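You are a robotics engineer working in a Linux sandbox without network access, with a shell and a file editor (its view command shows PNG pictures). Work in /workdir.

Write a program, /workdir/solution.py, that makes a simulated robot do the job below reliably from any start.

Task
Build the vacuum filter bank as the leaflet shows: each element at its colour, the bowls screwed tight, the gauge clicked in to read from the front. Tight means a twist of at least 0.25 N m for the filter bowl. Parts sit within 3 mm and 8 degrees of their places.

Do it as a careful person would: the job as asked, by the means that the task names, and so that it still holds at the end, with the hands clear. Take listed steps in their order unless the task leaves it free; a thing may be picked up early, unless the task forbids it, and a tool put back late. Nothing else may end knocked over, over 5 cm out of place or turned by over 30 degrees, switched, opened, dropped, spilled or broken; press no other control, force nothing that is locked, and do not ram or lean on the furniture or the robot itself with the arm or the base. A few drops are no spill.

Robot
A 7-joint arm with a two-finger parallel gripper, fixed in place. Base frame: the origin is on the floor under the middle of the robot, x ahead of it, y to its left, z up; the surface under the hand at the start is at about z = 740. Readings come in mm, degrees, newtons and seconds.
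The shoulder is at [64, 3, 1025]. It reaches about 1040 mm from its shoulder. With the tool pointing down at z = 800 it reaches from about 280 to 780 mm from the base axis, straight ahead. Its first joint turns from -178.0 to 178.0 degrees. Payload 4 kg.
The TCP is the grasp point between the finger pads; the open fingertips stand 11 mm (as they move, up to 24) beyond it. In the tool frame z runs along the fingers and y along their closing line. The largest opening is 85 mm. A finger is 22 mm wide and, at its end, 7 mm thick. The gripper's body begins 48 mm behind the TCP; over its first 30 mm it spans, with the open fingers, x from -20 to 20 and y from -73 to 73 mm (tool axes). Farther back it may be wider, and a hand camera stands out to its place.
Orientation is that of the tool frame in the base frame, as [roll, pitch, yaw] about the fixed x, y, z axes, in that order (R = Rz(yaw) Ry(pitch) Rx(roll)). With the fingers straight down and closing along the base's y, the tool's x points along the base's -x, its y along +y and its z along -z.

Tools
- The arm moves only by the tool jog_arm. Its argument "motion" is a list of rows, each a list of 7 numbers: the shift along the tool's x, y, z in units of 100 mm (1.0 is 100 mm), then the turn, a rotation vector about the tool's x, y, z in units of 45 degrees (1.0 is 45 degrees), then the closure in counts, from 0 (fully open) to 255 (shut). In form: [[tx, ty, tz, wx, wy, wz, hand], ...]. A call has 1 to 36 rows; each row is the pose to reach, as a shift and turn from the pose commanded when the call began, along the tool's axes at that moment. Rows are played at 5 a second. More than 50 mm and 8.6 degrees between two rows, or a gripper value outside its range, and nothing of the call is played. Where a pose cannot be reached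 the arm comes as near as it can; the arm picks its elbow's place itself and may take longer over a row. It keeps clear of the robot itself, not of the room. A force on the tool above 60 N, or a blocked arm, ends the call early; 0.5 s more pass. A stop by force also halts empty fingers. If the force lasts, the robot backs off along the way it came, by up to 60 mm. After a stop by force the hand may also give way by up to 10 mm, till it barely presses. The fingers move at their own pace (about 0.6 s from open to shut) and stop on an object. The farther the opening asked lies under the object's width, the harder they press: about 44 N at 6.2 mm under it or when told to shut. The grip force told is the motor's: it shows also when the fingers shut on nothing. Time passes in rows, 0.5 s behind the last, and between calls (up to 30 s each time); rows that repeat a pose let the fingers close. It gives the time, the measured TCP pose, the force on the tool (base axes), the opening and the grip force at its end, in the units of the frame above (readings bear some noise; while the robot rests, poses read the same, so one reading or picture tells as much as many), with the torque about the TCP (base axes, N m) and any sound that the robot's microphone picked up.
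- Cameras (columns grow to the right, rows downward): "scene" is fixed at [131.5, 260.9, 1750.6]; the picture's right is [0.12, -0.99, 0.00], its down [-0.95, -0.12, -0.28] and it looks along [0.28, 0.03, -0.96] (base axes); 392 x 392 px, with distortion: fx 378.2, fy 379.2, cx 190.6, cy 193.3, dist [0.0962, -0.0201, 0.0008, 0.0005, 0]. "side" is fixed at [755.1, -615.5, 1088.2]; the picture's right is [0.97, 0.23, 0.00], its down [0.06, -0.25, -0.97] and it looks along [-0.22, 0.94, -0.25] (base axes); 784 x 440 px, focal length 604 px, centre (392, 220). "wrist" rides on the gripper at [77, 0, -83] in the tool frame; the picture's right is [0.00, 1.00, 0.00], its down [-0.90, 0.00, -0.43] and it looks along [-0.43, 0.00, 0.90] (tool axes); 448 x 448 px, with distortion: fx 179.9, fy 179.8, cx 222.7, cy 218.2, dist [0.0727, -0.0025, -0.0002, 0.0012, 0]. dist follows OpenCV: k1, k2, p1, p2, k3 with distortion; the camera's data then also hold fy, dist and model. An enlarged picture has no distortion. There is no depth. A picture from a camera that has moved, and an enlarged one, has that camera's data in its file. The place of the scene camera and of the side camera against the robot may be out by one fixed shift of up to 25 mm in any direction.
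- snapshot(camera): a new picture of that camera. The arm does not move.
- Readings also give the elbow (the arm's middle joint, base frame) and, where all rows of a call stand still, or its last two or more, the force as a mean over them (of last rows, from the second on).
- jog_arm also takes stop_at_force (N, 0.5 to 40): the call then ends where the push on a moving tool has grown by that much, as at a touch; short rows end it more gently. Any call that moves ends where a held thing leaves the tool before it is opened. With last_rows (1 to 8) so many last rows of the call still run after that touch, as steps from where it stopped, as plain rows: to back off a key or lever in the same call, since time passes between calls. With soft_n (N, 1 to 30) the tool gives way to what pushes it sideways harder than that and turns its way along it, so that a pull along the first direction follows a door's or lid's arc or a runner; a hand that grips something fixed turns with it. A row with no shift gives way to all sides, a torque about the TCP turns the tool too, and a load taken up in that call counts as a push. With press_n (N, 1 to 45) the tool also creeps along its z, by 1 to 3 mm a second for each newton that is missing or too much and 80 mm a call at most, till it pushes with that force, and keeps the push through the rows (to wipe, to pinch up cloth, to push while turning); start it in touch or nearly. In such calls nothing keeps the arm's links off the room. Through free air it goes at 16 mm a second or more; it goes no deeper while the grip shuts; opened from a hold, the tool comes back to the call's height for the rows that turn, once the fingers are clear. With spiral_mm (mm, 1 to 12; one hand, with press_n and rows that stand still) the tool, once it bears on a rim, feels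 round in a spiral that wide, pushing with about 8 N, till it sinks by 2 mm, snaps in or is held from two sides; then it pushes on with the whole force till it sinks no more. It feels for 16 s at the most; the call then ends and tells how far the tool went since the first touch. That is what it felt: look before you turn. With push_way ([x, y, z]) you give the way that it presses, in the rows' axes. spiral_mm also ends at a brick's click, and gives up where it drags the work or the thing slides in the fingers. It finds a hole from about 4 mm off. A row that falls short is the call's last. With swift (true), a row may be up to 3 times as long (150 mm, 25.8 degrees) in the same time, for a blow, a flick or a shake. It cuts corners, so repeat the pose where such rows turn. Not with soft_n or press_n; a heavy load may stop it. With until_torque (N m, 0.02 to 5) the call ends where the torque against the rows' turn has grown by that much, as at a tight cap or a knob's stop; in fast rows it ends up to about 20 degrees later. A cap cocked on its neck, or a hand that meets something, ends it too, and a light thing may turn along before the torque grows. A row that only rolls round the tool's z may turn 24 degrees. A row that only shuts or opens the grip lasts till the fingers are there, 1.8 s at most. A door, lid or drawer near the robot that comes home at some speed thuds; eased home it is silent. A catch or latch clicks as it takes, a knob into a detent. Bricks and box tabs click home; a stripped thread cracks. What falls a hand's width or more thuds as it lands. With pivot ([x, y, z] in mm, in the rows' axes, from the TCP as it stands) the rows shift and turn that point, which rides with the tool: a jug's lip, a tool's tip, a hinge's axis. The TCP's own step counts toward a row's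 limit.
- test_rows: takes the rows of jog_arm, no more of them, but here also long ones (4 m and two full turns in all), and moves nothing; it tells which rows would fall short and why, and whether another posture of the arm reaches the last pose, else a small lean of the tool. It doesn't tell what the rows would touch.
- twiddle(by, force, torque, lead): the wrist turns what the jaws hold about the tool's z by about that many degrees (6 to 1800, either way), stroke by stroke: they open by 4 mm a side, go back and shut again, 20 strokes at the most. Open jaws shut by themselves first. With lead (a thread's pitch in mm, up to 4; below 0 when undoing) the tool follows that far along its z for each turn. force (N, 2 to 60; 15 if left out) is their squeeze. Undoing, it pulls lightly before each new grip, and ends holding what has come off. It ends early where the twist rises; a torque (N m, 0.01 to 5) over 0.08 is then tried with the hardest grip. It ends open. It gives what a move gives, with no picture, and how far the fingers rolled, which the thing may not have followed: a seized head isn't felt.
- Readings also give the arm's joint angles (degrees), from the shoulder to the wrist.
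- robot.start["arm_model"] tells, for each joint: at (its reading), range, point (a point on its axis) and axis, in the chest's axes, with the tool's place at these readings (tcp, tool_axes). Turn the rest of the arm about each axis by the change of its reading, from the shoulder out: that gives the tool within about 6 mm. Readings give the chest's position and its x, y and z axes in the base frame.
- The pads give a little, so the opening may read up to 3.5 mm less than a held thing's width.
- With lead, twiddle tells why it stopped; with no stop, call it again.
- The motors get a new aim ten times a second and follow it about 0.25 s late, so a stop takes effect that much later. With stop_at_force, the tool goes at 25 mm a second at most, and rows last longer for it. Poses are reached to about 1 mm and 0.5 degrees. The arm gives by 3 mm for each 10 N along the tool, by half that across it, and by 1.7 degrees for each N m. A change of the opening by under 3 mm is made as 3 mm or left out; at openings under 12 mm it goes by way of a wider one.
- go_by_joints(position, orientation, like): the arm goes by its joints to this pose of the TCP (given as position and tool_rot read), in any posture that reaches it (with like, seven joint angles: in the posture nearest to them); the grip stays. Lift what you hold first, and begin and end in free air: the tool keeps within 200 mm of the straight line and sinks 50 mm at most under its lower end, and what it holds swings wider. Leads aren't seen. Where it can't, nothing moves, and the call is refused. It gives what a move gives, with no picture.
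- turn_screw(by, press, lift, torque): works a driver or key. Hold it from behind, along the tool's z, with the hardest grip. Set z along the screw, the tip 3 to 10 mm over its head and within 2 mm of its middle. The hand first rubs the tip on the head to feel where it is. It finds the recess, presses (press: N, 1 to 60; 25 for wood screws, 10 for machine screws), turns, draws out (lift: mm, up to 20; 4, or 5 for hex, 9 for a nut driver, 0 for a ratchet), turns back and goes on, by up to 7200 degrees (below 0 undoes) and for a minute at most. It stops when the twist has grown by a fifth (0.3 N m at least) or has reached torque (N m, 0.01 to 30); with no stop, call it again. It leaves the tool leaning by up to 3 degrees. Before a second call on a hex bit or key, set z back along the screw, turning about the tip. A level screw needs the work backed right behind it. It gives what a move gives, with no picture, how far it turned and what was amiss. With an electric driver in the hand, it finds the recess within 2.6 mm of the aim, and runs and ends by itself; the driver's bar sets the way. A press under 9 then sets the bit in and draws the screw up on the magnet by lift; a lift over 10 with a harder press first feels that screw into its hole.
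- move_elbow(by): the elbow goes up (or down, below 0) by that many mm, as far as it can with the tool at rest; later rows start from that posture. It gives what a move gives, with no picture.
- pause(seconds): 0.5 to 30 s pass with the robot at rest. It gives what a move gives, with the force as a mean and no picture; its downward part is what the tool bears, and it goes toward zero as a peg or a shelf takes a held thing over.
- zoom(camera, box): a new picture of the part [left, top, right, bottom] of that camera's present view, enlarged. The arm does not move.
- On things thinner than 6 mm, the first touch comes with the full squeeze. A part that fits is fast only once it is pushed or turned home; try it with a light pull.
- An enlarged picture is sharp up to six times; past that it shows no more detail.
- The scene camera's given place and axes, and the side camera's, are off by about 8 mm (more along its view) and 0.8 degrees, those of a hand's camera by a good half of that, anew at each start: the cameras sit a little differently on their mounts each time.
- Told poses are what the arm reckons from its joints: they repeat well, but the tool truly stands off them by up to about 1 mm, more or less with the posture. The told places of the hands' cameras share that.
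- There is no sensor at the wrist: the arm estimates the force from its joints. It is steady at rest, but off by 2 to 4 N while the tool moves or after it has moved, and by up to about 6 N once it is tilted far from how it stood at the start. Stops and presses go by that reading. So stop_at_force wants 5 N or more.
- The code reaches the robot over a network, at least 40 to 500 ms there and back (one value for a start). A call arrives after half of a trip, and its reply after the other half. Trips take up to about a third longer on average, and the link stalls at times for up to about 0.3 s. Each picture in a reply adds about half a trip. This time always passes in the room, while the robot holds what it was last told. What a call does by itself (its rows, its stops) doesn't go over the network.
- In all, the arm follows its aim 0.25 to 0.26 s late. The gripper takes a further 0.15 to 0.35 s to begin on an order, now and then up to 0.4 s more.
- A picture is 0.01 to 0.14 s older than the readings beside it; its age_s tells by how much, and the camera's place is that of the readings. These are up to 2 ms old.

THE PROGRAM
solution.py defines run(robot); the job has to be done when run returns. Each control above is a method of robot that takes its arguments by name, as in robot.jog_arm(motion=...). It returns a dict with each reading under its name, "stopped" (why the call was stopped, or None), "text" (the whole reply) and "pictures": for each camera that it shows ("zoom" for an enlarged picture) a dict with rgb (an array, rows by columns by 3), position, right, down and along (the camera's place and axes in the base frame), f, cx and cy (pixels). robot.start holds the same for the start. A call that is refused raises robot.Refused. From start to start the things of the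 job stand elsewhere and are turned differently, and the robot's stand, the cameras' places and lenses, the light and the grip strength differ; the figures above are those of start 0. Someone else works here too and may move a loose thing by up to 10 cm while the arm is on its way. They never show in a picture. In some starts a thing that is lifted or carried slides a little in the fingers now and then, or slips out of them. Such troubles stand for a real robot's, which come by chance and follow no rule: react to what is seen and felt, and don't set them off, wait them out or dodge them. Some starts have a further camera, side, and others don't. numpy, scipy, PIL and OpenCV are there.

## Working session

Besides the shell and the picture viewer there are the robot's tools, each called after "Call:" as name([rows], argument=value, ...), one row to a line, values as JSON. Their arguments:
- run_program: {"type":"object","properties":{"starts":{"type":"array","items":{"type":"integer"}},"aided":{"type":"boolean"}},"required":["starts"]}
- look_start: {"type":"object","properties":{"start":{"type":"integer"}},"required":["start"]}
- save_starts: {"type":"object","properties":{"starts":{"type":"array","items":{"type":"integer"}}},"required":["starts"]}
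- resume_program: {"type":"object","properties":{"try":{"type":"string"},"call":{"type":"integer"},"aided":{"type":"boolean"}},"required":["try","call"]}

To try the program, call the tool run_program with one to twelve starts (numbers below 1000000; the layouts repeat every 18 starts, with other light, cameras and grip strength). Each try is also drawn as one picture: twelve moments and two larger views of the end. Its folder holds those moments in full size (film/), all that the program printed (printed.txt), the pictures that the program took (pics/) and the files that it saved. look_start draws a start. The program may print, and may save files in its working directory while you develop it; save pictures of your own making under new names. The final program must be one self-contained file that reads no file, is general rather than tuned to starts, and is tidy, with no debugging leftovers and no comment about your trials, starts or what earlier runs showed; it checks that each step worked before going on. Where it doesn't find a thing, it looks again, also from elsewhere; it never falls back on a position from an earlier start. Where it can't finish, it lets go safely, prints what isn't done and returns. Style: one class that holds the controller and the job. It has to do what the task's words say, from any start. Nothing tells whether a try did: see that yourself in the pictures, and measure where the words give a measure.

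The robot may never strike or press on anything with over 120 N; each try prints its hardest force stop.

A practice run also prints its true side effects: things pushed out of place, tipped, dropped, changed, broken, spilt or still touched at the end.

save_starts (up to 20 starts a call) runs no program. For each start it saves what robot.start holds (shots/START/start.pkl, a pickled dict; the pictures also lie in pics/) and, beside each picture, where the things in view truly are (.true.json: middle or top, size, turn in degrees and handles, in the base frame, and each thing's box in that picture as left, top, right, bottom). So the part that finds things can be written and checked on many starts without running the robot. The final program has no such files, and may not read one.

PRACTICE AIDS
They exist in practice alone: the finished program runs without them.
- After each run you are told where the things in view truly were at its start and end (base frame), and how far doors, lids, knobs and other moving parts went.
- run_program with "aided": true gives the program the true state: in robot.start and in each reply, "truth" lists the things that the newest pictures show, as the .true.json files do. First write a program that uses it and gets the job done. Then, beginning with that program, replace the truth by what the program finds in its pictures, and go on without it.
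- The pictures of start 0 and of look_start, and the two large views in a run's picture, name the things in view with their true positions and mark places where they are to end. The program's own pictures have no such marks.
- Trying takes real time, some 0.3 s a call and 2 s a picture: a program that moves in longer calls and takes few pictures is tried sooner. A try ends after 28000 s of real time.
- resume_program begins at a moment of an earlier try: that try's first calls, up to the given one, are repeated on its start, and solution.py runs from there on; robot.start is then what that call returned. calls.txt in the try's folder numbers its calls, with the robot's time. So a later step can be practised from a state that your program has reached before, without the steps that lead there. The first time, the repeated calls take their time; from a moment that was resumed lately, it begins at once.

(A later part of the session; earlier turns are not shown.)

View /workdir/v/a.png

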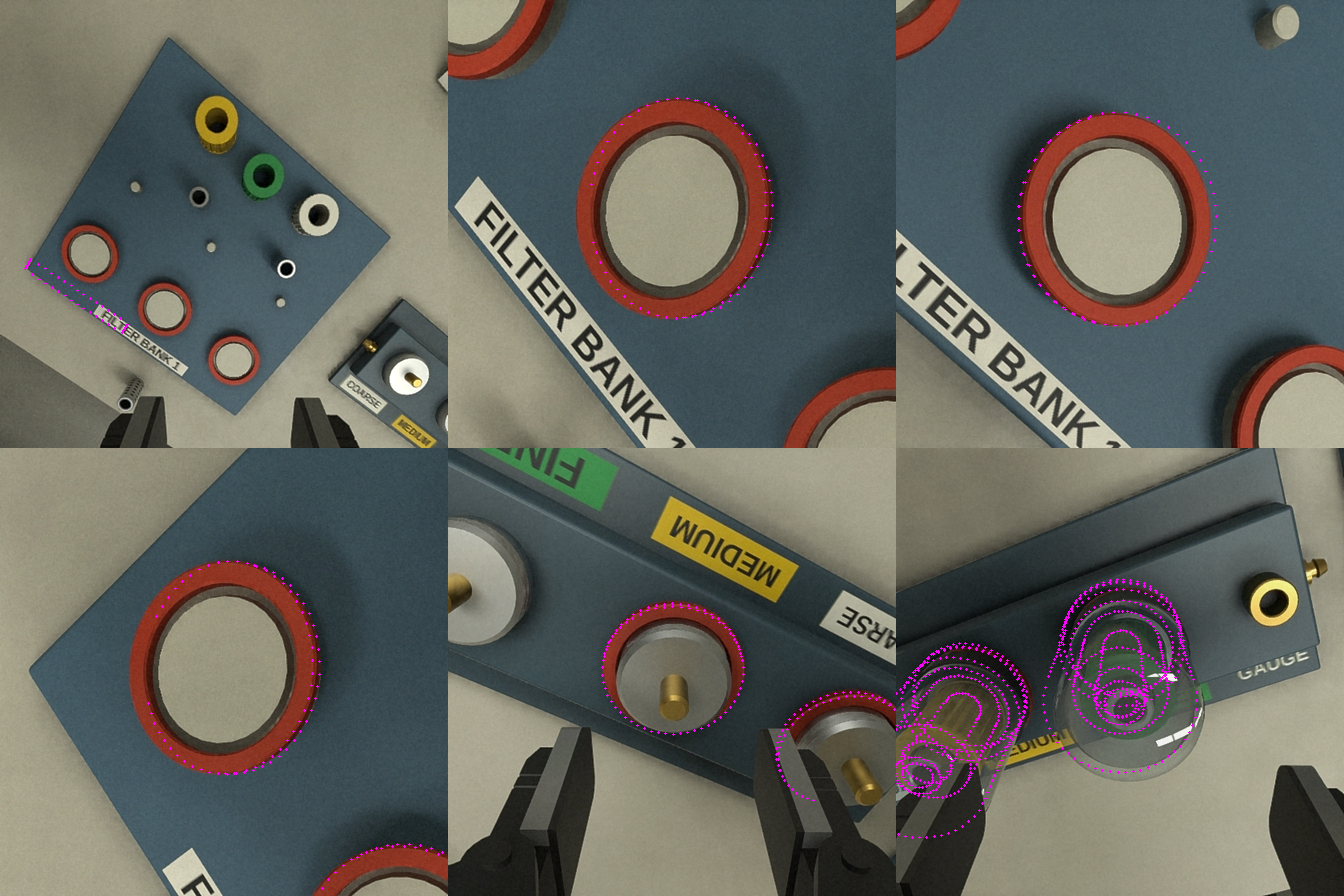

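```bash
cd /workdir; cat src/40_models.py src/45_parts.py src/50_find.py
```

```text
# ---------------------------------------------------------------- the things of the job
# Manifold, boards and leaflet: x to the right and y to the back as seen from the front, z up from the table.
# Parts: z along the axis, from the end that goes down.

TABLE_Z = 740.0
BOARD_TOP, STAND_TOP = 8.0, 18.0
STATIONS = (-102.0, -25.0, 52.0)
SOCKET_X = 114.9
SEATS, SOCKET = (*STATIONS, SOCKET_X), len(STATIONS)
BAR_TOP, BOSS_TOP, SPIGOT_TOP, SOCKET_TOP = 30.8, 45.0, 61.0, 43.6


def label_points(x):
    """Points of a station's label that its writing leaves free."""
    return np.array([(x + dx, y, 8.2) for dx in np.linspace(-25, 25, 7) for y in (-50.8, -37.4)])


MANIFOLD = make_shape(
    cylinders=[c for x in STATIONS for c in ((x, 0, 20.4, BAR_TOP, 42.6), (x, 0, 18.55, 42.6, BOSS_TOP),
                                             (x, 0, 4.76, BOSS_TOP, 59.7))] + [(SOCKET_X, 0, 9.6, BAR_TOP, SOCKET_TOP)],
    circles=[c for x in STATIONS for c in ((x, 0, 20.4, 42.6), (x, 0, 18.55, BOSS_TOP), (x, 0, 4.76, 59.7))]
    + [(SOCKET_X, 0, 9.6, SOCKET_TOP), (SOCKET_X, 0, 5.37, SOCKET_TOP)],
    boxes=[((-134.3, -31.2, 8), (132.5, 31.2, BAR_TOP)), ((-141.5, -56, 0), (137.5, 55.5, 7.5))],
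    lines=[line for x in STATIONS for line in rectangle(x - 28, x + 28, -52.5, -35.7, 8.2)]
    + rectangle(-141.5, 137.5, -56, 55.5, 7.5))

BOARD = make_shape(boxes=[((-130, -120, 0), (130, 120, BOARD_TOP))],
                   lines=rectangle(-129.6, 129.6, -119.6, 119.6, 7.3) + rectangle(-55.1, 55.1, -117.3, -105, 8.1))
BOARD_LABEL = ((-55, -117, 0), (55, -105, BOARD_TOP))
RING_STANDS = make_shape(
    cylinders=[c for x in (-85, 0, 85) for c in ((x, -66, 23, 8, 15), (x, -66, 18, 15, 21), (x, 8, 4.5, 8, 17.5))],
    circles=[(x, -66, 18.1, 21) for x in (-85, 0, 85)], boxes=[BOARD_LABEL])
GAUGE_BLOCK = make_shape(cylinders=[(0, -50, 17.5, 8, 22)], boxes=[BOARD_LABEL])

LEAFLET_LEAN = turn(x=62.0)
LEAFLET = make_shape(
    boxes=[((-210, 0, -6), (210, 300, -0.5)), ((-150, 40, -120), (150, 240, -6))],
    lines=rectangle(-210, 210, 0, 300, 0) + [((-202, y, 0), (202, y, 0)) for y in (136, 264)]
    + [((x, 8, 0), (x, 264, 0)) for x in (-101, 0, 101)])


def make_kind(name, shape, paint, rests, width, wall, bites, hover, entry, seat, lands=4.0, either_way=False):
    """A kind of part.

    paint: circles (radius, z) on the surface that bears its colour.  rests: the tilts that it can come to rest in.
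    width, wall: its width between the jaws and the stretch of its axis that has this width.
    bites: where on its axis the pads take it and how far their tips pass that point, the best first.
    hover, entry, seat: the heights of its foot over the table where its mate shows under it, where it meets it
    and where it is home.  lands: how far over home it may come to rest once it has found its mate.
    either_way: its two ends are alike.
    """
    skin = [circle_points(0, 0, r, z, 16) for _, _, r, bottom, top in (*shape.cylinders, *shape.glass)
            for z in np.linspace(bottom, top, 2 + int((top - bottom) / 10))]
    skin, height = np.concatenate(skin), shape.bounds[1, 2]
    return Record(name=name, shape=shape, paint=np.concatenate([circle_points(0, 0, r, z, 24) for r, z in paint]),
                  rests=rests, width=width, wall=wall, bites=bites, hover=hover, entry=entry, seat=seat,
                  lands=lands, either_way=either_way,
                  height=height, middle=height / 2 * UP, skin=skin, balls=np.column_stack([skin, np.zeros(len(skin))]),
                  other_way=shift(z=height) @ turn(y=180), size=float(np.linalg.norm(np.ptp(shape.bounds, axis=0)[1:])))


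def hollow(outer, inner, height, bevel=0.0):
    return make_shape(cylinders=[(0, 0, outer, 0, height)],
                      circles=[(0, 0, r, z) for r in (outer, inner) for z in (bevel, height - bevel)])


RING = make_kind(
    "seal ring", hollow(26.0, 20.9, 5.0, bevel=0.7), paint=[(23.4, 0), (23.4, 5)], rests=(0, 25, 50), either_way=True,
    width=52.0, wall=(0, 5), bites=[], hover=76.0, entry=BOSS_TOP, seat=BAR_TOP)
TUBE = make_kind(
    "core tube", hollow(7.9, 5.25, 50.0), paint=[(6.5, 0), (6.5, 50)], rests=(0, 90), either_way=True,
    width=16.0, wall=(0, 50), bites=[(37, 10), (34, 4), (32, 1), (32, -2), (20, 0)], hover=80.0, entry=SPIGOT_TOP, seat=BOSS_TOP)
ELEMENT = make_kind(
    "filter element", hollow(16.15, 9.1, 42.0), paint=[(12.5, 0), (16.0, 21), (12.5, 42)], rests=(0, 18, 90), either_way=True,
    width=32.9, wall=(0, 42), bites=[(31, 10), (29, 4)], hover=150.0, entry=BOSS_TOP + TUBE.height, seat=BOSS_TOP)
BOWL = make_kind(
    "filter bowl",
    make_shape(cylinders=[(0, 0, 25.8, 0, 12.1)], glass=[(0, 0, 24.5, 12.1, 60), (0, 0, 22, 60, 68.4)],
               dome=(15.5, 60, 9), circles=[(0, 0, r, z) for r in (25.8, 21.2) for z in (0, 12.1)]),
    paint=[(23.4, 0), (25.8, 6), (23.4, 12.1)], rests=(0, 91, 180),
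    width=49.0, wall=(13, 60), bites=[(47, 9), (40, 8)], hover=125.0, entry=BOSS_TOP, seat=BAR_TOP + RING.height, lands=7.0)
GAUGE = make_kind(
    "vacuum gauge",
    make_shape(cylinders=[(0, 0, 19.9, 17.5, 34), (0, 0, 18, 34, 35), (0, 0, 7, 11, 17.5), (0, 0, 4.9, 0, 11)],
               circles=[(0, 0, 18, 35), (0, 0, 19.75, 34), (0, 0, 19.75, 17.5), (0, 0, 4.9, 0)]),
    paint=[(5, 35), (12, 35)], rests=(0, 50, 90, 180),
    width=40.0, wall=(17.5, 34), bites=[(26, 10), (26, 5)], hover=70.0, entry=SOCKET_TOP, seat=SOCKET_TOP - 11.0)
KINDS = (RING, TUBE, ELEMENT, BOWL, GAUGE)
NEEDLE_AT_REST = 210.0
THREAD_PITCH = 2.0


def seat_of(kind, station):
    return shift(SEATS[station], 0.0, kind.seat)


def middle_of(kind, T):
    return apply(T, kind.middle)


def set_on_origin(kind, T):
    """The shift that brings a part's middle over the origin and its lowest point to height nil."""
    return shift(*-middle_of(kind, T)[:2], -apply(T, kind.skin)[:, 2].min())


# ---------------------------------------------------------------- finding things in pictures

def colour_at(view, points):
    return sample(view.rgb, project(view, points))


def label_colours(view, T):
    """The mean colour of each station's label, for a manifold at T."""
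    return np.array([np.median(colour_at(view, apply(T, label_points(x))), axis=0) for x in STATIONS])


def level_places(view, step, mask=None, z=TABLE_Z):
    """Places on the table, step pixels apart, that the view shows (where a mask is set)."""
    pixels = np.stack(np.meshgrid(np.arange(0, view.size[0], step), np.arange(0, view.size[1], step)), -1)
    pixels = pixels.reshape(-1, 2)
    if mask is not None:
        pixels = pixels[sample(mask.astype(np.float32), pixels) > 0.5]
    places = on_level(view, pixels, z)
    places[:, 2] = TABLE_Z
    distance = np.hypot(places[:, 0], places[:, 1])
    return places[(distance > 240) & (distance < 1020) & (places[:, 0] > -0.35 * distance)]


def find_level(shape, view, places, yaws, lean=np.eye(4), loose=0.01):
    """Poses of a large thing that stands level on the table, the best borne out first: (support, pose)."""
    scale = float(pixels_per_mm(view, places.mean(0))) if len(places) else 1.0
    attitudes, blockers, results = [turn(z=yaw) @ lean for yaw in yaws], [view.hand], []
    for _, T in search(shape, attitudes, places, view, direction_map(view, max(1.5, 3 * scale)), 8, 25.0):
        T = fit(shape, T, [view], (15, 15, loose, 0.01, 0.01, 5), (8, 6, 4, 3, 2), lambda _: blockers)
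        results.append((edge_support(shape, T, view, blockers, tolerance=1.5), T))
    return sorted(results, key=lambda result: -result[0])


def find_manifold(view, least):
    """The manifold's pose in a wide view, with at least that support and a label at each station, or None."""
    step = max(3, int(6 * pixels_per_mm(view, on_level(view, view.size / 2, TABLE_Z))))
    for support, T in find_level(MANIFOLD, view, level_places(view, step), range(0, 360, 5), loose=15.0):
        labels = label_colours(view, T) + 3.0
        bare = colour_at(view, apply(T, [((a + b) / 2, -44, 8) for a, b in zip(STATIONS, STATIONS[1:])])).mean(0) + 3.0
        contrasts = np.linalg.norm(np.log(labels / bare), axis=1)
        if support > least and contrasts.min() > 0.2 and np.ptp(tint(labels), axis=0).min() > 0.3:
            return T
    return None


def calibrate(views, poses, T, blockers):
    """Fit the hand camera's true seat and the manifold's pose T to views of it from several sides.

    poses: the manifold's pose as each view alone shows it.  Gives the seat, in the told camera's frame, and T.
    """
    spread, state = (8, 8, 12, 1, 1, 1, 20, 20, 2, 0.05, 0.05, 5), np.zeros(12)

    def unpack(v):
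        return shift(*v[:3]) @ turn(*v[3:6]), shift(*v[6:9]) @ T @ turn(*v[9:])

    for reach in (1.5, 1.2, 1.0, 0.7):
        matches = [match_edges(MANIFOLD, at, view, blockers(view), reach) for view, at in zip(views, poses)]
        local = [apply(inverse(at), match.points) for match, at in zip(matches, poses)]

        def residuals(step):
            seat, placed = unpack(state + step)
            return np.concatenate([misfit(match, apply(placed, points), match.view.told @ seat)
                                   for match, points in zip(matches, local)])

        for width in (4.0, 1.0, 0.4):
            state = state + robust_step(residuals, np.concatenate([m.weights for m in matches]), spread, state, width)
        seat, placed = unpack(state)
        poses = [placed] * len(views)
        for view in views:
            view.camera = view.told @ seat
    return seat, placed


def ground(points, fixtures):
    """The height of what lies under each point: the table or a fixed thing on it."""
    z = np.full(len(points), TABLE_Z)
    for shape, T in fixtures:
        local = apply(inverse(T), points)[:, :2]
        for low, high in shape.boxes:
            over = np.all((local > low[:2]) & (local < high[:2]), axis=1)
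            z[over] = np.maximum(z[over], TABLE_Z + high[2])
    return z


def tint(colour):
    """A colour's red and blue against its green, whatever its brightness."""
    red, green, blue = np.moveaxis(np.asarray(colour) + 0.02, -1, 0)
    return np.stack([np.log(red / green), np.log(blue / green)], -1)


def part_colour(kind, T, view, blockers=()):
    """The colour that a part at T shows, or None where its coloured surface is out of sight."""
    points = apply(T, kind.paint[~hidden_by(kind.shape, kind.paint, apply(inverse(T), view.camera[:3, 3]))])
    points = points[unhidden(view, points, blockers)] if len(points) else points
    return np.median(colour_at(view, points), axis=0) if len(points) > 5 else None


def station_for(colour, labels):
    """The number of the station whose label has this colour, or None."""
    white = labels[labels.min(1).argmax()]
    wanted = tint(labels / white)
    gaps = np.linalg.norm(tint(colour / white) - wanted, axis=1) / (0.2 + 0.45 * np.linalg.norm(wanted, axis=1))
    k = int(gaps.argmin())
    return k if gaps[k] < 1 and colour.max() > 0.35 * labels[k].max() else None


def right_colour(kind, colour, labels):
    """Whether a part of that kind can have the colour, in the light that the labels show."""
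    if colour is None:
        return kind in (TUBE, GAUGE)
    if kind is ELEMENT:
        return station_for(colour, labels) is not None
    shade = colour / labels[labels.min(1).argmax()]
    if kind is RING:
        return tint(shade)[0] > 0.5
    plain = np.linalg.norm(tint(shade)) < 0.45
    return plain and (shade.mean() < 0.6 if kind is BOWL else shade.mean() > 0.5 if kind is GAUGE else True)


def find_parts(kind, view, fixtures, labels, near=None, within=None):
    """Poses in which a view may show a part of that kind, the best borne out first: (support, pose)."""
    scale = float(pixels_per_mm(view, on_level(view, view.size / 2, TABLE_Z)))
    field, blockers, found = direction_map(view, max(1.0, 1.2 * scale)), [view.hand], []
    busy = cv2.blur(np.abs(field[1:-1, 1:-1]), (1 + int(1.3 * kind.width * scale),) * 2) > 0.06
    for tilt in kind.rests:
        rest, level = set_on_origin(kind, turn(y=tilt)) @ turn(y=tilt), tilt % 180 == 0
        step = max(2, round((1.8 if level and kind is TUBE else 2.8) * scale))
        places = level_places(view, step, busy, TABLE_Z + 4 + apply(rest, kind.middle)[2])
        if near is not None:
            places = places[np.linalg.norm(places[:, :2] - near[:2], axis=1) < within]
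        places[:, 2] = ground(places, fixtures)
        count = 1 + int(35 * math.sin(math.radians(tilt))) // (2 if kind.either_way and tilt == 90 else 1)
        attitudes = [turn(z=yaw) @ rest for yaw in np.arange(count) / count * (180 if kind.either_way and tilt == 90 else 360)]
        for _, T in search(kind.shape, attitudes, places, view, field, 5, 0.6 * kind.width):
            lean = 0.01 if level else 4.0
            T = fit(kind.shape, T, [view], (4, 4, 2.0 * scale, lean, lean, 6), (3, 2, 1.5, 1), lambda _: blockers, kind.middle)
            if right_colour(kind, part_colour(kind, T, view, blockers), labels):
                found.append((edge_support(kind.shape, T, view, blockers) * (1 - tilt / 900), T))
    return sorted(found, key=lambda result: -result[0])


def at_true_height(kind, T, views, blockers):
    """A pose seen in the first view, slid along its line of sight to where the views bear it out best."""
    sight = views[0].camera[:3, 3] - middle_of(kind, T)
    poses = [shift(*(rise * sight / sight[2])) @ T for rise in range(-12, 50, 2)]
    return max(poses, key=lambda P: sum(edge_support(kind.shape, P, view, blockers(view), 1.0) for view in views))


def settle(kind, T, views, blockers, reaches=(3, 2, 1.5, 1, 0.7, 0.6)):
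    """A part's pose fitted to close views; one that is nearly upright on a level is taken to be so."""
    T = fit(kind.shape, T, views, (5, 5, 8, 12, 12, 12), reaches, blockers, kind.middle)
    if kind.either_way and T[2, 2] < 0:
        T = T @ kind.other_way
    if angle_between(T[:3, 2], UP) < 3.5:
        T = shift(*middle_of(kind, T)) @ turn(z=heading(T[:3, 0])) @ shift(*-kind.middle)
        T = fit(kind.shape, T, views, (2, 2, 3, 0.001, 0.001, 0.001), (1, 0.7, 0.6), blockers, kind.middle)
        for level in (TABLE_Z, TABLE_Z + BOARD_TOP, TABLE_Z + STAND_TOP):
            if abs(T[2, 3] - level) < 1.8:
                T[2, 3] = level
    return T


def read_dial(T, view):
    """The gauge's pose with its -y toward the dial's foot, going by the red needle; None if that does not show."""
    angles = np.radians(np.arange(0, 360, 1.0))[:, None]
    radii = np.linspace(5, 12, 15)
    points = apply(T, np.stack([radii * np.cos(angles), radii * np.sin(angles), 0 * angles * radii + GAUGE.height], -1))
    if angle_between(T[:3, 2], view.camera[:3, 3] - T[:3, 3]) > 65 or not unhidden(view, points[:, -1], [view.hand]).all():
        return None
    redness = tint(colour_at(view, points) + 10.0)[..., 0].mean(1)
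    redness -= np.median(redness)
    if redness.max() < 0.15:
        return None
    weights = np.maximum(redness - 0.5 * redness.max(), 0.0)
    return T @ turn(z=math.degrees(np.angle(weights @ np.exp(1j * angles[:, 0]))) - NEEDLE_AT_REST)
```

```bash
cd /workdir; cat src/60_arm.py src/65_grip.py src/70_job.py
```

```text
# ---------------------------------------------------------------- the hand and the arm

POINT_DOWN = pose(np.diag([1.0, -1.0, -1.0]))
FULL_OPENING = 85.2


def counts_for(opening):
    return float(np.clip((FULL_OPENING - opening) / 0.3335, 0, 255))


def tip_reach(opening):
    """How far the fingertips stand beyond the TCP; they swing forward as they shut."""
    return 11.0 + math.sqrt(57.5 ** 2 - (37.0 - (85.4 - opening) / 2) ** 2) - 44.0


def hand_boxes(opening):
    """The hand in the tool frame: (low corner, high corner, margin wanted round it)."""
    h, tip = opening / 2, tip_reach(opening)
    finger = [(11, h, h + 7, tip - 38, tip, 0.0), (8, h + 7, h + 13.5, tip - 38, tip - 5, 0.5),
              (14, h - 1, h + 31, tip - 58, tip - 38, 1.5), (19.5, max(h - 16, 0), max(h + 30, 52), -72, tip - 54, 3.0)]
    boxes = [((-x, min(s * y0, s * y1), z0), (x, max(s * y0, s * y1), z1), margin)
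             for x, y0, y1, z0, z1, margin in finger for s in (-1, 1)]
    return boxes + [((-20, -70, -108), (20, 70, -62), 4.0), ((-54, -38, -140), (38, 38, -92), 5.0),
                    ((64, -15, -114), (100, 15, -80), 6.0), ((38, -49, -172), (78, 49, -138), 6.0)]


def hand_shape(opening):
    """What of the hand can stand in the hand camera's way."""
    return make_shape(boxes=[box[:2] for box in hand_boxes(opening)[:-2]])


def finger_sides(opening):
    """The long edges of the fingertips' pale sides, which face the hand camera."""
    h, tip = opening / 2, tip_reach(opening)
    return make_shape(boxes=[((0, 0, -200), (1, 1, -199))],
                      lines=[((11, s * (h + y), tip - 34), (11, s * (h + y), tip - 1)) for s in (-1, 1) for y in (1.5, 6.8)])


def box_points(low, high, spacing):
    grid = np.stack(np.meshgrid(*(np.linspace(a, b, 1 + math.ceil((b - a) / spacing)) for a, b in zip(low, high))), -1)
    grid = grid.reshape(-1, 3)
    return grid[(np.isclose(grid, low) | np.isclose(grid, high)).any(1)]


@functools.lru_cache(maxsize=None)
def hand_balls(opening):
    """The hand and the wrist as balls in the tool frame: rows of x, y, z, radius."""
    balls = [(0, 0, z, 52.0) for z in range(-170, -331, -40)]
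    for low, high, margin in hand_boxes(opening):
        balls += [(*point, margin) for point in box_points(low, high, 4.5 + 3.0 * margin)]
    return np.array(balls, float)


def shape_distance(shape, points):
    """Distance of points (in the shape's frame) from the shape; below nil inside it."""
    distance = np.full(len(points), np.inf)
    for x, y, r, bottom, top in np.concatenate([shape.cylinders, shape.glass]):
        out = np.hypot(points[:, 0] - x, points[:, 1] - y) - r
        over = np.abs(points[:, 2] - (bottom + top) / 2) - (top - bottom) / 2
        distance = np.minimum(distance, np.hypot(np.maximum(out, 0), np.maximum(over, 0))
                              + np.minimum(np.maximum(out, over), 0))
    for low, high in shape.boxes:
        out = np.abs(points - (low + high) / 2) - (high - low) / 2
        distance = np.minimum(distance, np.linalg.norm(np.maximum(out, 0), axis=1) + np.minimum(out.max(1), 0))
    return distance


def clearance(balls, poses, things, enough=20.0):
    """The least gap, up to enough, between balls carried through poses and the things (shape, pose)."""
    points = np.concatenate([apply(T, balls[:, :3]) for T in poses])
    radii = np.tile(balls[:, 3], len(poses))
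    least = enough
    for shape, T in things:
        local = apply(inverse(T), points)
        near = np.all(np.abs(local - shape.bounds.mean(0)) - radii[:, None] < np.ptp(shape.bounds, axis=0) / 2 + least, 1)
        if near.any():
            least = min(least, float((shape_distance(shape, local[near]) - radii[near]).min()))
    return least


def arm_measures(start):
    """Shoulder place, link lengths and joint ranges from the robot's own arm model."""
    model, chest = start["arm_model"], np.array(start["chest position"], float)
    points = np.array(model["point"] + [model["tcp"]], float)
    upper, fore, hand = (np.linalg.norm(points[b] - points[a]) for a, b in ((1, 3), (3, 5), (5, 7)))
    return Record(shoulder=chest + (*points[0, :2], points[1, 2]), upper=upper, fore=fore, hand=hand,
                  ranges=np.array(model["range"], float))


def postures(arm, tools):
    """For tool poses: the easiest elbow-up joint angles, and their strain (infinite where out of reach)."""
    tools = np.asarray(tools).reshape(-1, 4, 4)
    wrist = tools[:, :3, 3] - arm.hand * tools[:, :3, 2] - arm.shoulder
    span = np.linalg.norm(wrist, axis=1)
    bend = np.arccos(np.clip((span ** 2 - arm.upper ** 2 - arm.fore ** 2) / (2 * arm.upper * arm.fore), -1, 1))
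    lift = np.arccos(wrist[:, 2] / span) - np.arctan2(arm.fore * np.sin(bend), arm.upper + arm.fore * np.cos(bend))
    swing = np.arctan2(wrist[:, 1], wrist[:, 0])
    upright = Rotation.from_euler("ZY", np.stack([swing, lift], 1))
    elbow = Rotation.from_rotvec(bend[:, None] * (0, 1, 0))
    best, least = np.zeros((len(tools), 7)), np.full(len(tools), np.inf)
    for swivel in (0, -15, 15, -30, 30):
        upper = Rotation.from_rotvec(unit(wrist) * math.radians(swivel)) * upright
        u = upper.as_matrix()
        w = (upper * elbow).inv().as_matrix() @ tools[:, :3, :3] * (-1, -1, 1)
        back = np.where(u[:, 0, 2] * np.cos(swing) + u[:, 1, 2] * np.sin(swing) < 0, -1.0, 1.0)
        q = np.degrees(np.stack([
            np.arctan2(back * u[:, 1, 2], back * u[:, 0, 2]), back * np.arccos(np.clip(u[:, 2, 2], -1, 1)),
            -np.arctan2(back * u[:, 2, 1], -back * u[:, 2, 0]), bend, -np.arctan2(w[:, 1, 2], w[:, 0, 2]),
            np.arccos(np.clip(w[:, 2, 2], -1, 1)), -np.arctan2(w[:, 2, 1], -w[:, 2, 0])], 1))
        room = np.minimum(q - arm.ranges[:, 0], arm.ranges[:, 1] - q) - (20, 10, 20, 6, 40, 6, 20)
        room = np.column_stack([room, q[:, 5] - 12, q[:, 3] - 17])
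        strain = ((np.maximum(1 - room / 25, 0) ** 2).sum(1) * 1.5 + (q[:, 6] / 130) ** 2 + (q[:, 4] / 120) ** 2
                  + (swivel / 25) ** 2)
        strain = np.where(room.min(1) < 0, np.inf, strain)
        better = strain < least
        best[better], least[better] = q[better], strain[better]
    return best, least


def stance(arm, T):
    """A tool pose as bearing and distance from the shoulder, height, lean (two angles) and spin."""
    offset = T[:3, 3] - arm.shoulder
    local = turn(z=-heading(offset)) @ pose(T[:3, :3]) @ POINT_DOWN
    lean = unit(np.cross(UP, local[:3, 2])) * angle_between(UP, local[:3, 2])
    spin = heading((turn(*-lean) @ local)[:3, 0])
    return np.array([heading(offset), np.hypot(*offset[:2]), T[2, 3], lean[0], lean[1], spin])


def stance_pose(arm, bearing, distance, height, lean_x=0.0, lean_y=0.0, spin=0.0):
    return (shift(*arm.shoulder[:2]) @ turn(z=bearing) @ shift(distance, 0, height)
            @ turn(lean_x, lean_y) @ turn(z=spin) @ POINT_DOWN)


def within_reach(arm, T):
    """The pose drawn in toward the robot as far as the arm's length demands."""
    wrist = T[:3, 3] - arm.hand * T[:3, 2] - arm.shoulder
    allowed = math.sqrt(max((arm.upper + arm.fore - 6.0) ** 2 - wrist[2] ** 2, 0.0))
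    return shift(*-unit(wrist[:2]) * max(np.hypot(*wrist[:2]) - allowed, 0.0)) @ T


def between(A, B, f):
    """The pose a fraction f of the way from A to B."""
    move, rotation = twist_of(inverse(A) @ B)
    return A @ shift(*(f * move)) @ turn(*(f * rotation))


def pace(way, step):
    """Poses along a way, one for each row, at most step mm apart, starting and ending gently."""
    legs = [twist_of(inverse(A) @ B) for A, B in zip(way, way[1:])]
    marks = np.cumsum([0.0] + [max(np.linalg.norm(move) / step, np.linalg.norm(rotation) / 7.5, 1e-6)
                               for move, rotation in legs])
    speeds = np.ones(max(1, math.ceil(marks[-1])))
    if marks[-1] > 2:
        speeds = np.concatenate([[0.35, 0.7], speeds[2:], [0.7, 0.35]])
    rows = np.interp(np.cumsum(speeds) / speeds.sum() * marks[-1], marks, np.arange(len(way)))
    return [between(way[k], way[k + 1], at - k) for at in rows for k in [min(int(at), len(way) - 2)]]


# ---------------------------------------------------------------- ways to hold a part

PAD_HALF_WIDTH, PAD_LENGTH = 11.0, 36.0
JAW_PLAY, SQUEEZE, APPROACH = 11.0, 12.0, 85.0
STEEPEST = 77.0
RING_WALL = 9.0
HOLD_VIEW = 170.0

# How a part may have moved between the pads: the spread of its pose, the swings to try, and the doubt about it.
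SLIPS = (((0.02, 0.25, 3, 0.02, 0.02, 0.02), (0,), 0.0), ((3, 0.25, 3, 0.3, 5, 0.3), (0, -9, 9, -22, 22), 0.1))
RING_SLIPS = (((2, 0.25, 1, 5, 5, 5), (0, -9, 9, -22, 22), 0.0),)


def make_grip(T, width, cost, lean=0.0, short=0.0, slack=0.0):
    """A way to hold a part: the tool's pose in the part's frame and the width between the pads.

    lean: of the fingers from the part's axis.  short: how far over its seat the part has to be let go.
    slack: how far the rounded fingertips may seem to reach into what the part rests on.
    """
    return Record(pose=T, width=width, cost=cost, lean=lean, short=short, slack=slack, play=min(JAW_PLAY, width - 1.5))


def ring_grips():
    """A ring is taken by its wall, so that it stays round: on its stand with the outer finger slanting under it."""
    def by_wall(side, tilt, depth):
        return (shift(z=RING.height / 2) @ POINT_DOWN @ shift(y=23.3 * side) @ turn(x=tilt * side)
                @ shift(y=-1.5 * side, z=depth - tip_reach(RING_WALL)))

    return [grip for side in (-1, 1) for grip in (make_grip(by_wall(side, 32.0, 5.3), RING_WALL, 0.0, short=11.5, slack=4.0),
                                                  make_grip(by_wall(side, 0.0, 2.2), RING_WALL, 3.0, short=25.5, slack=0.5))]


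def grips_for(kind):
    """Ways to take a part."""
    if kind is RING:
        return ring_grips()
    low, high = kind.wall
    axis, tips, grips = np.linspace(low, high, 50)[:, None] * UP, tip_reach(kind.width), []
    for lean, (rank, (at, depth)) in itertools.product(range(-150, 151, 15), enumerate(kind.bites)):
        T = shift(z=at) @ turn(y=lean) @ POINT_DOWN @ shift(z=depth - tips)
        x, _, z = apply(inverse(T), axis).T
        on_pad = (np.abs(x) < PAD_HALF_WIDTH) & (z < tips) & (z > tips - PAD_LENGTH)
        if on_pad.mean() >= min(10.0 / (high - low), 0.75):
            grips.append(make_grip(T, kind.width, 0.5 * rank, abs(lean)))
    return grips


def slant(tool):
    """How far the fingers point off straight down."""
    return angle_between(tool[:3, 2], -UP)


def presenting(kind, in_hand, lying=False):
    """The tool pose that stands a held part on the origin, or lays it there."""
    axis = (POINT_DOWN @ in_hand)[:3, 2]
    goal = unit(axis * (1, 1, 0)) if lying else UP
    tool = turn(*unit(np.cross(axis, goal)) * angle_between(axis, goal)) @ POINT_DOWN
    return set_on_origin(kind, tool @ in_hand) @ tool


def facing_hand(kind, in_hand):
    """A held part's pose, named so that a part with like ends has its top toward the hand."""
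    return in_hand @ kind.other_way if kind.either_way and in_hand[2, 2] > 0 else in_hand


# ---------------------------------------------------------------- the job

TABLE = make_shape(boxes=[((-1500, -1500, -60), (1500, 1500, 0))])
COLUMN = make_shape(cylinders=[(0, 0, 150, -1100, -200), (0, 0, 80, -200, 150)])
CARRY_Z = TABLE_Z + 125.0
SAFE_Z = TABLE_Z + 380.0
SQUINT = -6.0
GIVE = 0.3
PATIENCE = 9
RING_PRESS_OPENING, GAUGE_PRESS_OPENING = 43.5, 30.0
CLICK_FORCE = 28.0
BOWL_TORQUES = (0.42, 0.42, 0.42, 0.42, 0.36, 0.32, 0.32)
PECKS = [(0.0, 0.0)] + [point[:2] for radius, count in ((0.9, 6), (1.8, 10), (0.4, 3), (2.7, 14))
                        for point in circle_points(0, 0, radius, 0, count)]
SURVEY_SPOTS = ([(-330, 10), (330, 10), (0, -10)], [(-480, -40), (-380, 240), (-60, 130)],
                [(380, 240), (560, 0)], [(-280, -170), (280, -170)], [(-700, 100), (-560, 400), (640, 300)])


class FilterBankBuilder:
    """Drives the arm and builds the filter bank.  A step that fails raises RuntimeError and is tried anew."""

    def __init__(self, robot):
        self.robot = robot
        self.arm = arm_measures(robot.start)
        self.jaws = self.camera_seat = np.eye(4)
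        self.heard = ""
        self.note(robot.start)
        self.opening = FULL_OPENING
        self.lens = robot.start["pictures"]["wrist"]
        self.mount = inverse(self.tool) @ told_camera(self.lens)
        self.manifold = self.labels = None
        self.surroundings = [(TABLE, shift(z=TABLE_Z)), (COLUMN, shift(*self.arm.shoulder))]
        self.boards, self.fittings, self.leaflet = [], [], []
        self.parts = []
        self.held = self.retreat = self.last_seen = None
        self.thorough = self.manifold_lost = False

    # ------------------------------------------------------------ moving

    def note(self, reply):
        """Take in the readings of a reply; gives why its call was stopped, or None."""
        self.reply = reply
        told = pose(Rotation.from_euler("xyz", reply["tool_rot"], degrees=True).as_matrix(), reply["position"])
        self.tool = told @ self.jaws
        self.width = reply["gripper_width"]
        self.heard += str(reply.get("heard") or "")
        return reply["stopped"]

    def play(self, poses, **options):
        """Take the tool through poses, a row for each; gives why it stopped short, or None."""
        origin = self.tool
        while poses:
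            twists = [twist_of(self.jaws @ inverse(origin) @ T @ inverse(self.jaws)) for T in poses[:36]]
            rows = [[*(move / 100), *(rotation / 45), counts_for(self.opening)] for move, rotation
                    in itertools.takewhile(lambda twist: np.linalg.norm(twist[1]) < 165, twists)]
            stop = self.note(self.robot.jog_arm(motion=np.array(rows).tolist(), **options))
            if self.held and self.width < self.held.grip.width - 5.0:
                part, self.held = self.held, None
                part.pose = self.tool @ part.in_hand
                self.forget(part)
                raise RuntimeError(f"the {part.kind.name} has left the hand")
            if stop or "out of reach" in self.reply["text"]:
                return stop or "out of reach"
            origin, poses = poses[len(rows) - 1], poses[len(rows):]
        return None

    def move(self, *way, step=30.0):
        """A free move along a way that ends at rest."""
        stop = self.play(pace([self.tool, *way], step) + [way[-1]] * 2)
        if stop:
            raise RuntimeError(f"a move ended early ({stop})")

    def feel(self, target, force=8.0, step=4.0):
        """Move slowly toward a pose; tells whether something was touched on the way."""
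        return bool(self.play(pace([self.tool, target], step) + [target], stop_at_force=force))

    def set_jaws(self, opening):
        self.opening = float(np.clip(opening, 0.0, FULL_OPENING))
        return self.play([self.tool] * 2)

    def things(self, but=None):
        """All that the hand has to keep off, as shapes and poses."""
        return self.surroundings + self.leaflet + self.fixtures() + self.standing(but)

    def standing(self, but=None):
        return [(part.kind.shape, part.pose) for part in self.parts if part is not but and part is not self.held]

    def fixtures(self):
        return self.boards + self.fittings + ([] if self.manifold is None else [(MANIFOLD, self.manifold)])

    def bulk(self):
        """The hand and what it holds, as balls in the tool frame."""
        balls = hand_balls(round(self.width))
        if self.held:
            points = apply(self.held.in_hand, self.held.kind.skin)
            balls = np.concatenate([balls, np.column_stack([points, np.zeros(len(points))])])
        return balls

    def easiest(self, poses, costs, room):
        """The number of the best pose, by its cost, the arm's strain and room(number) in mm; None if none will do."""
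        costs = np.asarray(costs) + postures(self.arm, poses)[1]
        best, least = None, np.inf
        for k in np.argsort(costs):
            if costs[k] >= least:
                break
            gap = room(k)
            total = costs[k] + 4.0 * max(0.0, 1.0 - gap / 8.0) ** 2
            if gap > 0 and total < least:
                best, least = k, total
        return best

    def route(self, target):
        """A clear way to a pose: up to the carrying height, round the robot's axis and down."""
        balls, start, end = self.bulk(), stance(self.arm, self.tool), stance(self.arm, target)
        count = 2 + int(np.abs((end - start) / (3, 30, 30, 8, 8, 8)).max())

        def raised(T, floor):
            return shift(z=max(0.0, floor - (apply(T, balls[:, :3])[:, 2] - balls[:, 3]).min())) @ T

        for floor, inward in ((CARRY_Z, 0), (CARRY_Z, 80), (CARRY_Z, 160), (CARRY_Z + 70, 80), (CARRY_Z + 160, 0)):
            way = []
            for f in np.linspace(0, 1, count + inward // 20):
                at = start + f * (end - start)
                at[1] = max(at[1] - inward * math.sin(math.pi * f) ** 0.5, min(at[1], 380.0))
                way.append(within_reach(self.arm, raised(stance_pose(self.arm, *at), floor)))
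            ends = min(clearance(balls, [T], self.things()) for T in (way[0], way[-1]))
            if clearance(balls, way, self.things()) >= np.clip(ends - 1.0, 2.0, 15.0):
                return way + [target]
        raise RuntimeError("no clear way")

    def travel(self, target):
        self.move(*self.route(target), step=30.0 if self.held else 42.0)

    def unfold(self):
        """Rise, and bring the arm into its easiest posture with the hand camera on the far side."""
        self.move(shift(z=max(SAFE_Z - self.tool[2, 3], 1.0)) @ self.tool)
        bearing = float(np.clip(stance(self.arm, self.tool)[0], -30, 30))
        target = stance_pose(self.arm, bearing, 400.0, SAFE_Z)
        self.note(self.robot.go_by_joints(position=target[:3, 3].tolist(), orientation=[180.0, 0.0, bearing],
                                          like=postures(self.arm, target)[0][0].tolist()))

    # ------------------------------------------------------------ looking

    def view_of(self, picture):
        view = make_view(picture, told_camera(picture) @ self.camera_seat)
        view.told = told_camera(picture)
        view.tool = view.camera @ inverse(self.mount)
        view.hand = (hand_shape(self.width), view.tool)
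        return view

    def snapshot(self):
        return self.view_of(self.robot.snapshot(camera="wrist")["pictures"]["wrist"])

    def zoom(self, point, size):
        """An enlarged view of the hand camera, size mm wide at the point."""
        x, y, depth = apply(inverse(self.tool @ self.mount), point)
        flat, limit = np.array([x, y]) / depth, min(np.shape(self.lens["rgb"])[:2])
        middle = (self.lens["cx"], self.lens["cy"]) + self.lens["f"] * flat * (1 + self.lens["dist"][0] * flat @ flat)
        side = int(np.clip(self.lens["f"] * size / depth, limit / 6, limit))
        left, top = (int(v) for v in np.clip(middle - side / 2, 0, limit - side))
        return self.view_of(self.robot.zoom(camera="wrist", box=[left, top, left + side, top + side])["pictures"]["zoom"])

    def look(self, point, size, distance, lean=(0.0, 0.0), spin=0.0):
        """Bring the camera over a point, as near to the given lean and spin as is easy, and take a view."""
        camera = turn(y=SQUINT) @ shift(0, 0, -distance) @ turn(y=-SQUINT) @ shift(*-self.mount[:3, 3])
        frame = shift(*point) @ turn(z=heading(point - self.arm.shoulder))
        changes = np.array(list(itertools.product((0, -15, 15), (0, -12, -24, -36, 12), (0, -30, 30, -60, 60, -90, 90))))
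        options = [frame @ turn(*(lean + change[:2])) @ turn(z=spin + change[2]) @ POINT_DOWN @ camera
                   for change in changes]
        k = self.easiest(options, np.abs(changes) @ (1 / 8, 1 / 8, 1 / 25),
                         lambda k: clearance(self.bulk(), [options[k]], self.things(), 30.0) - 18.0)
        if k is None:
            raise RuntimeError("no place to look from")
        self.travel(options[k])
        return self.zoom(point, size)
```

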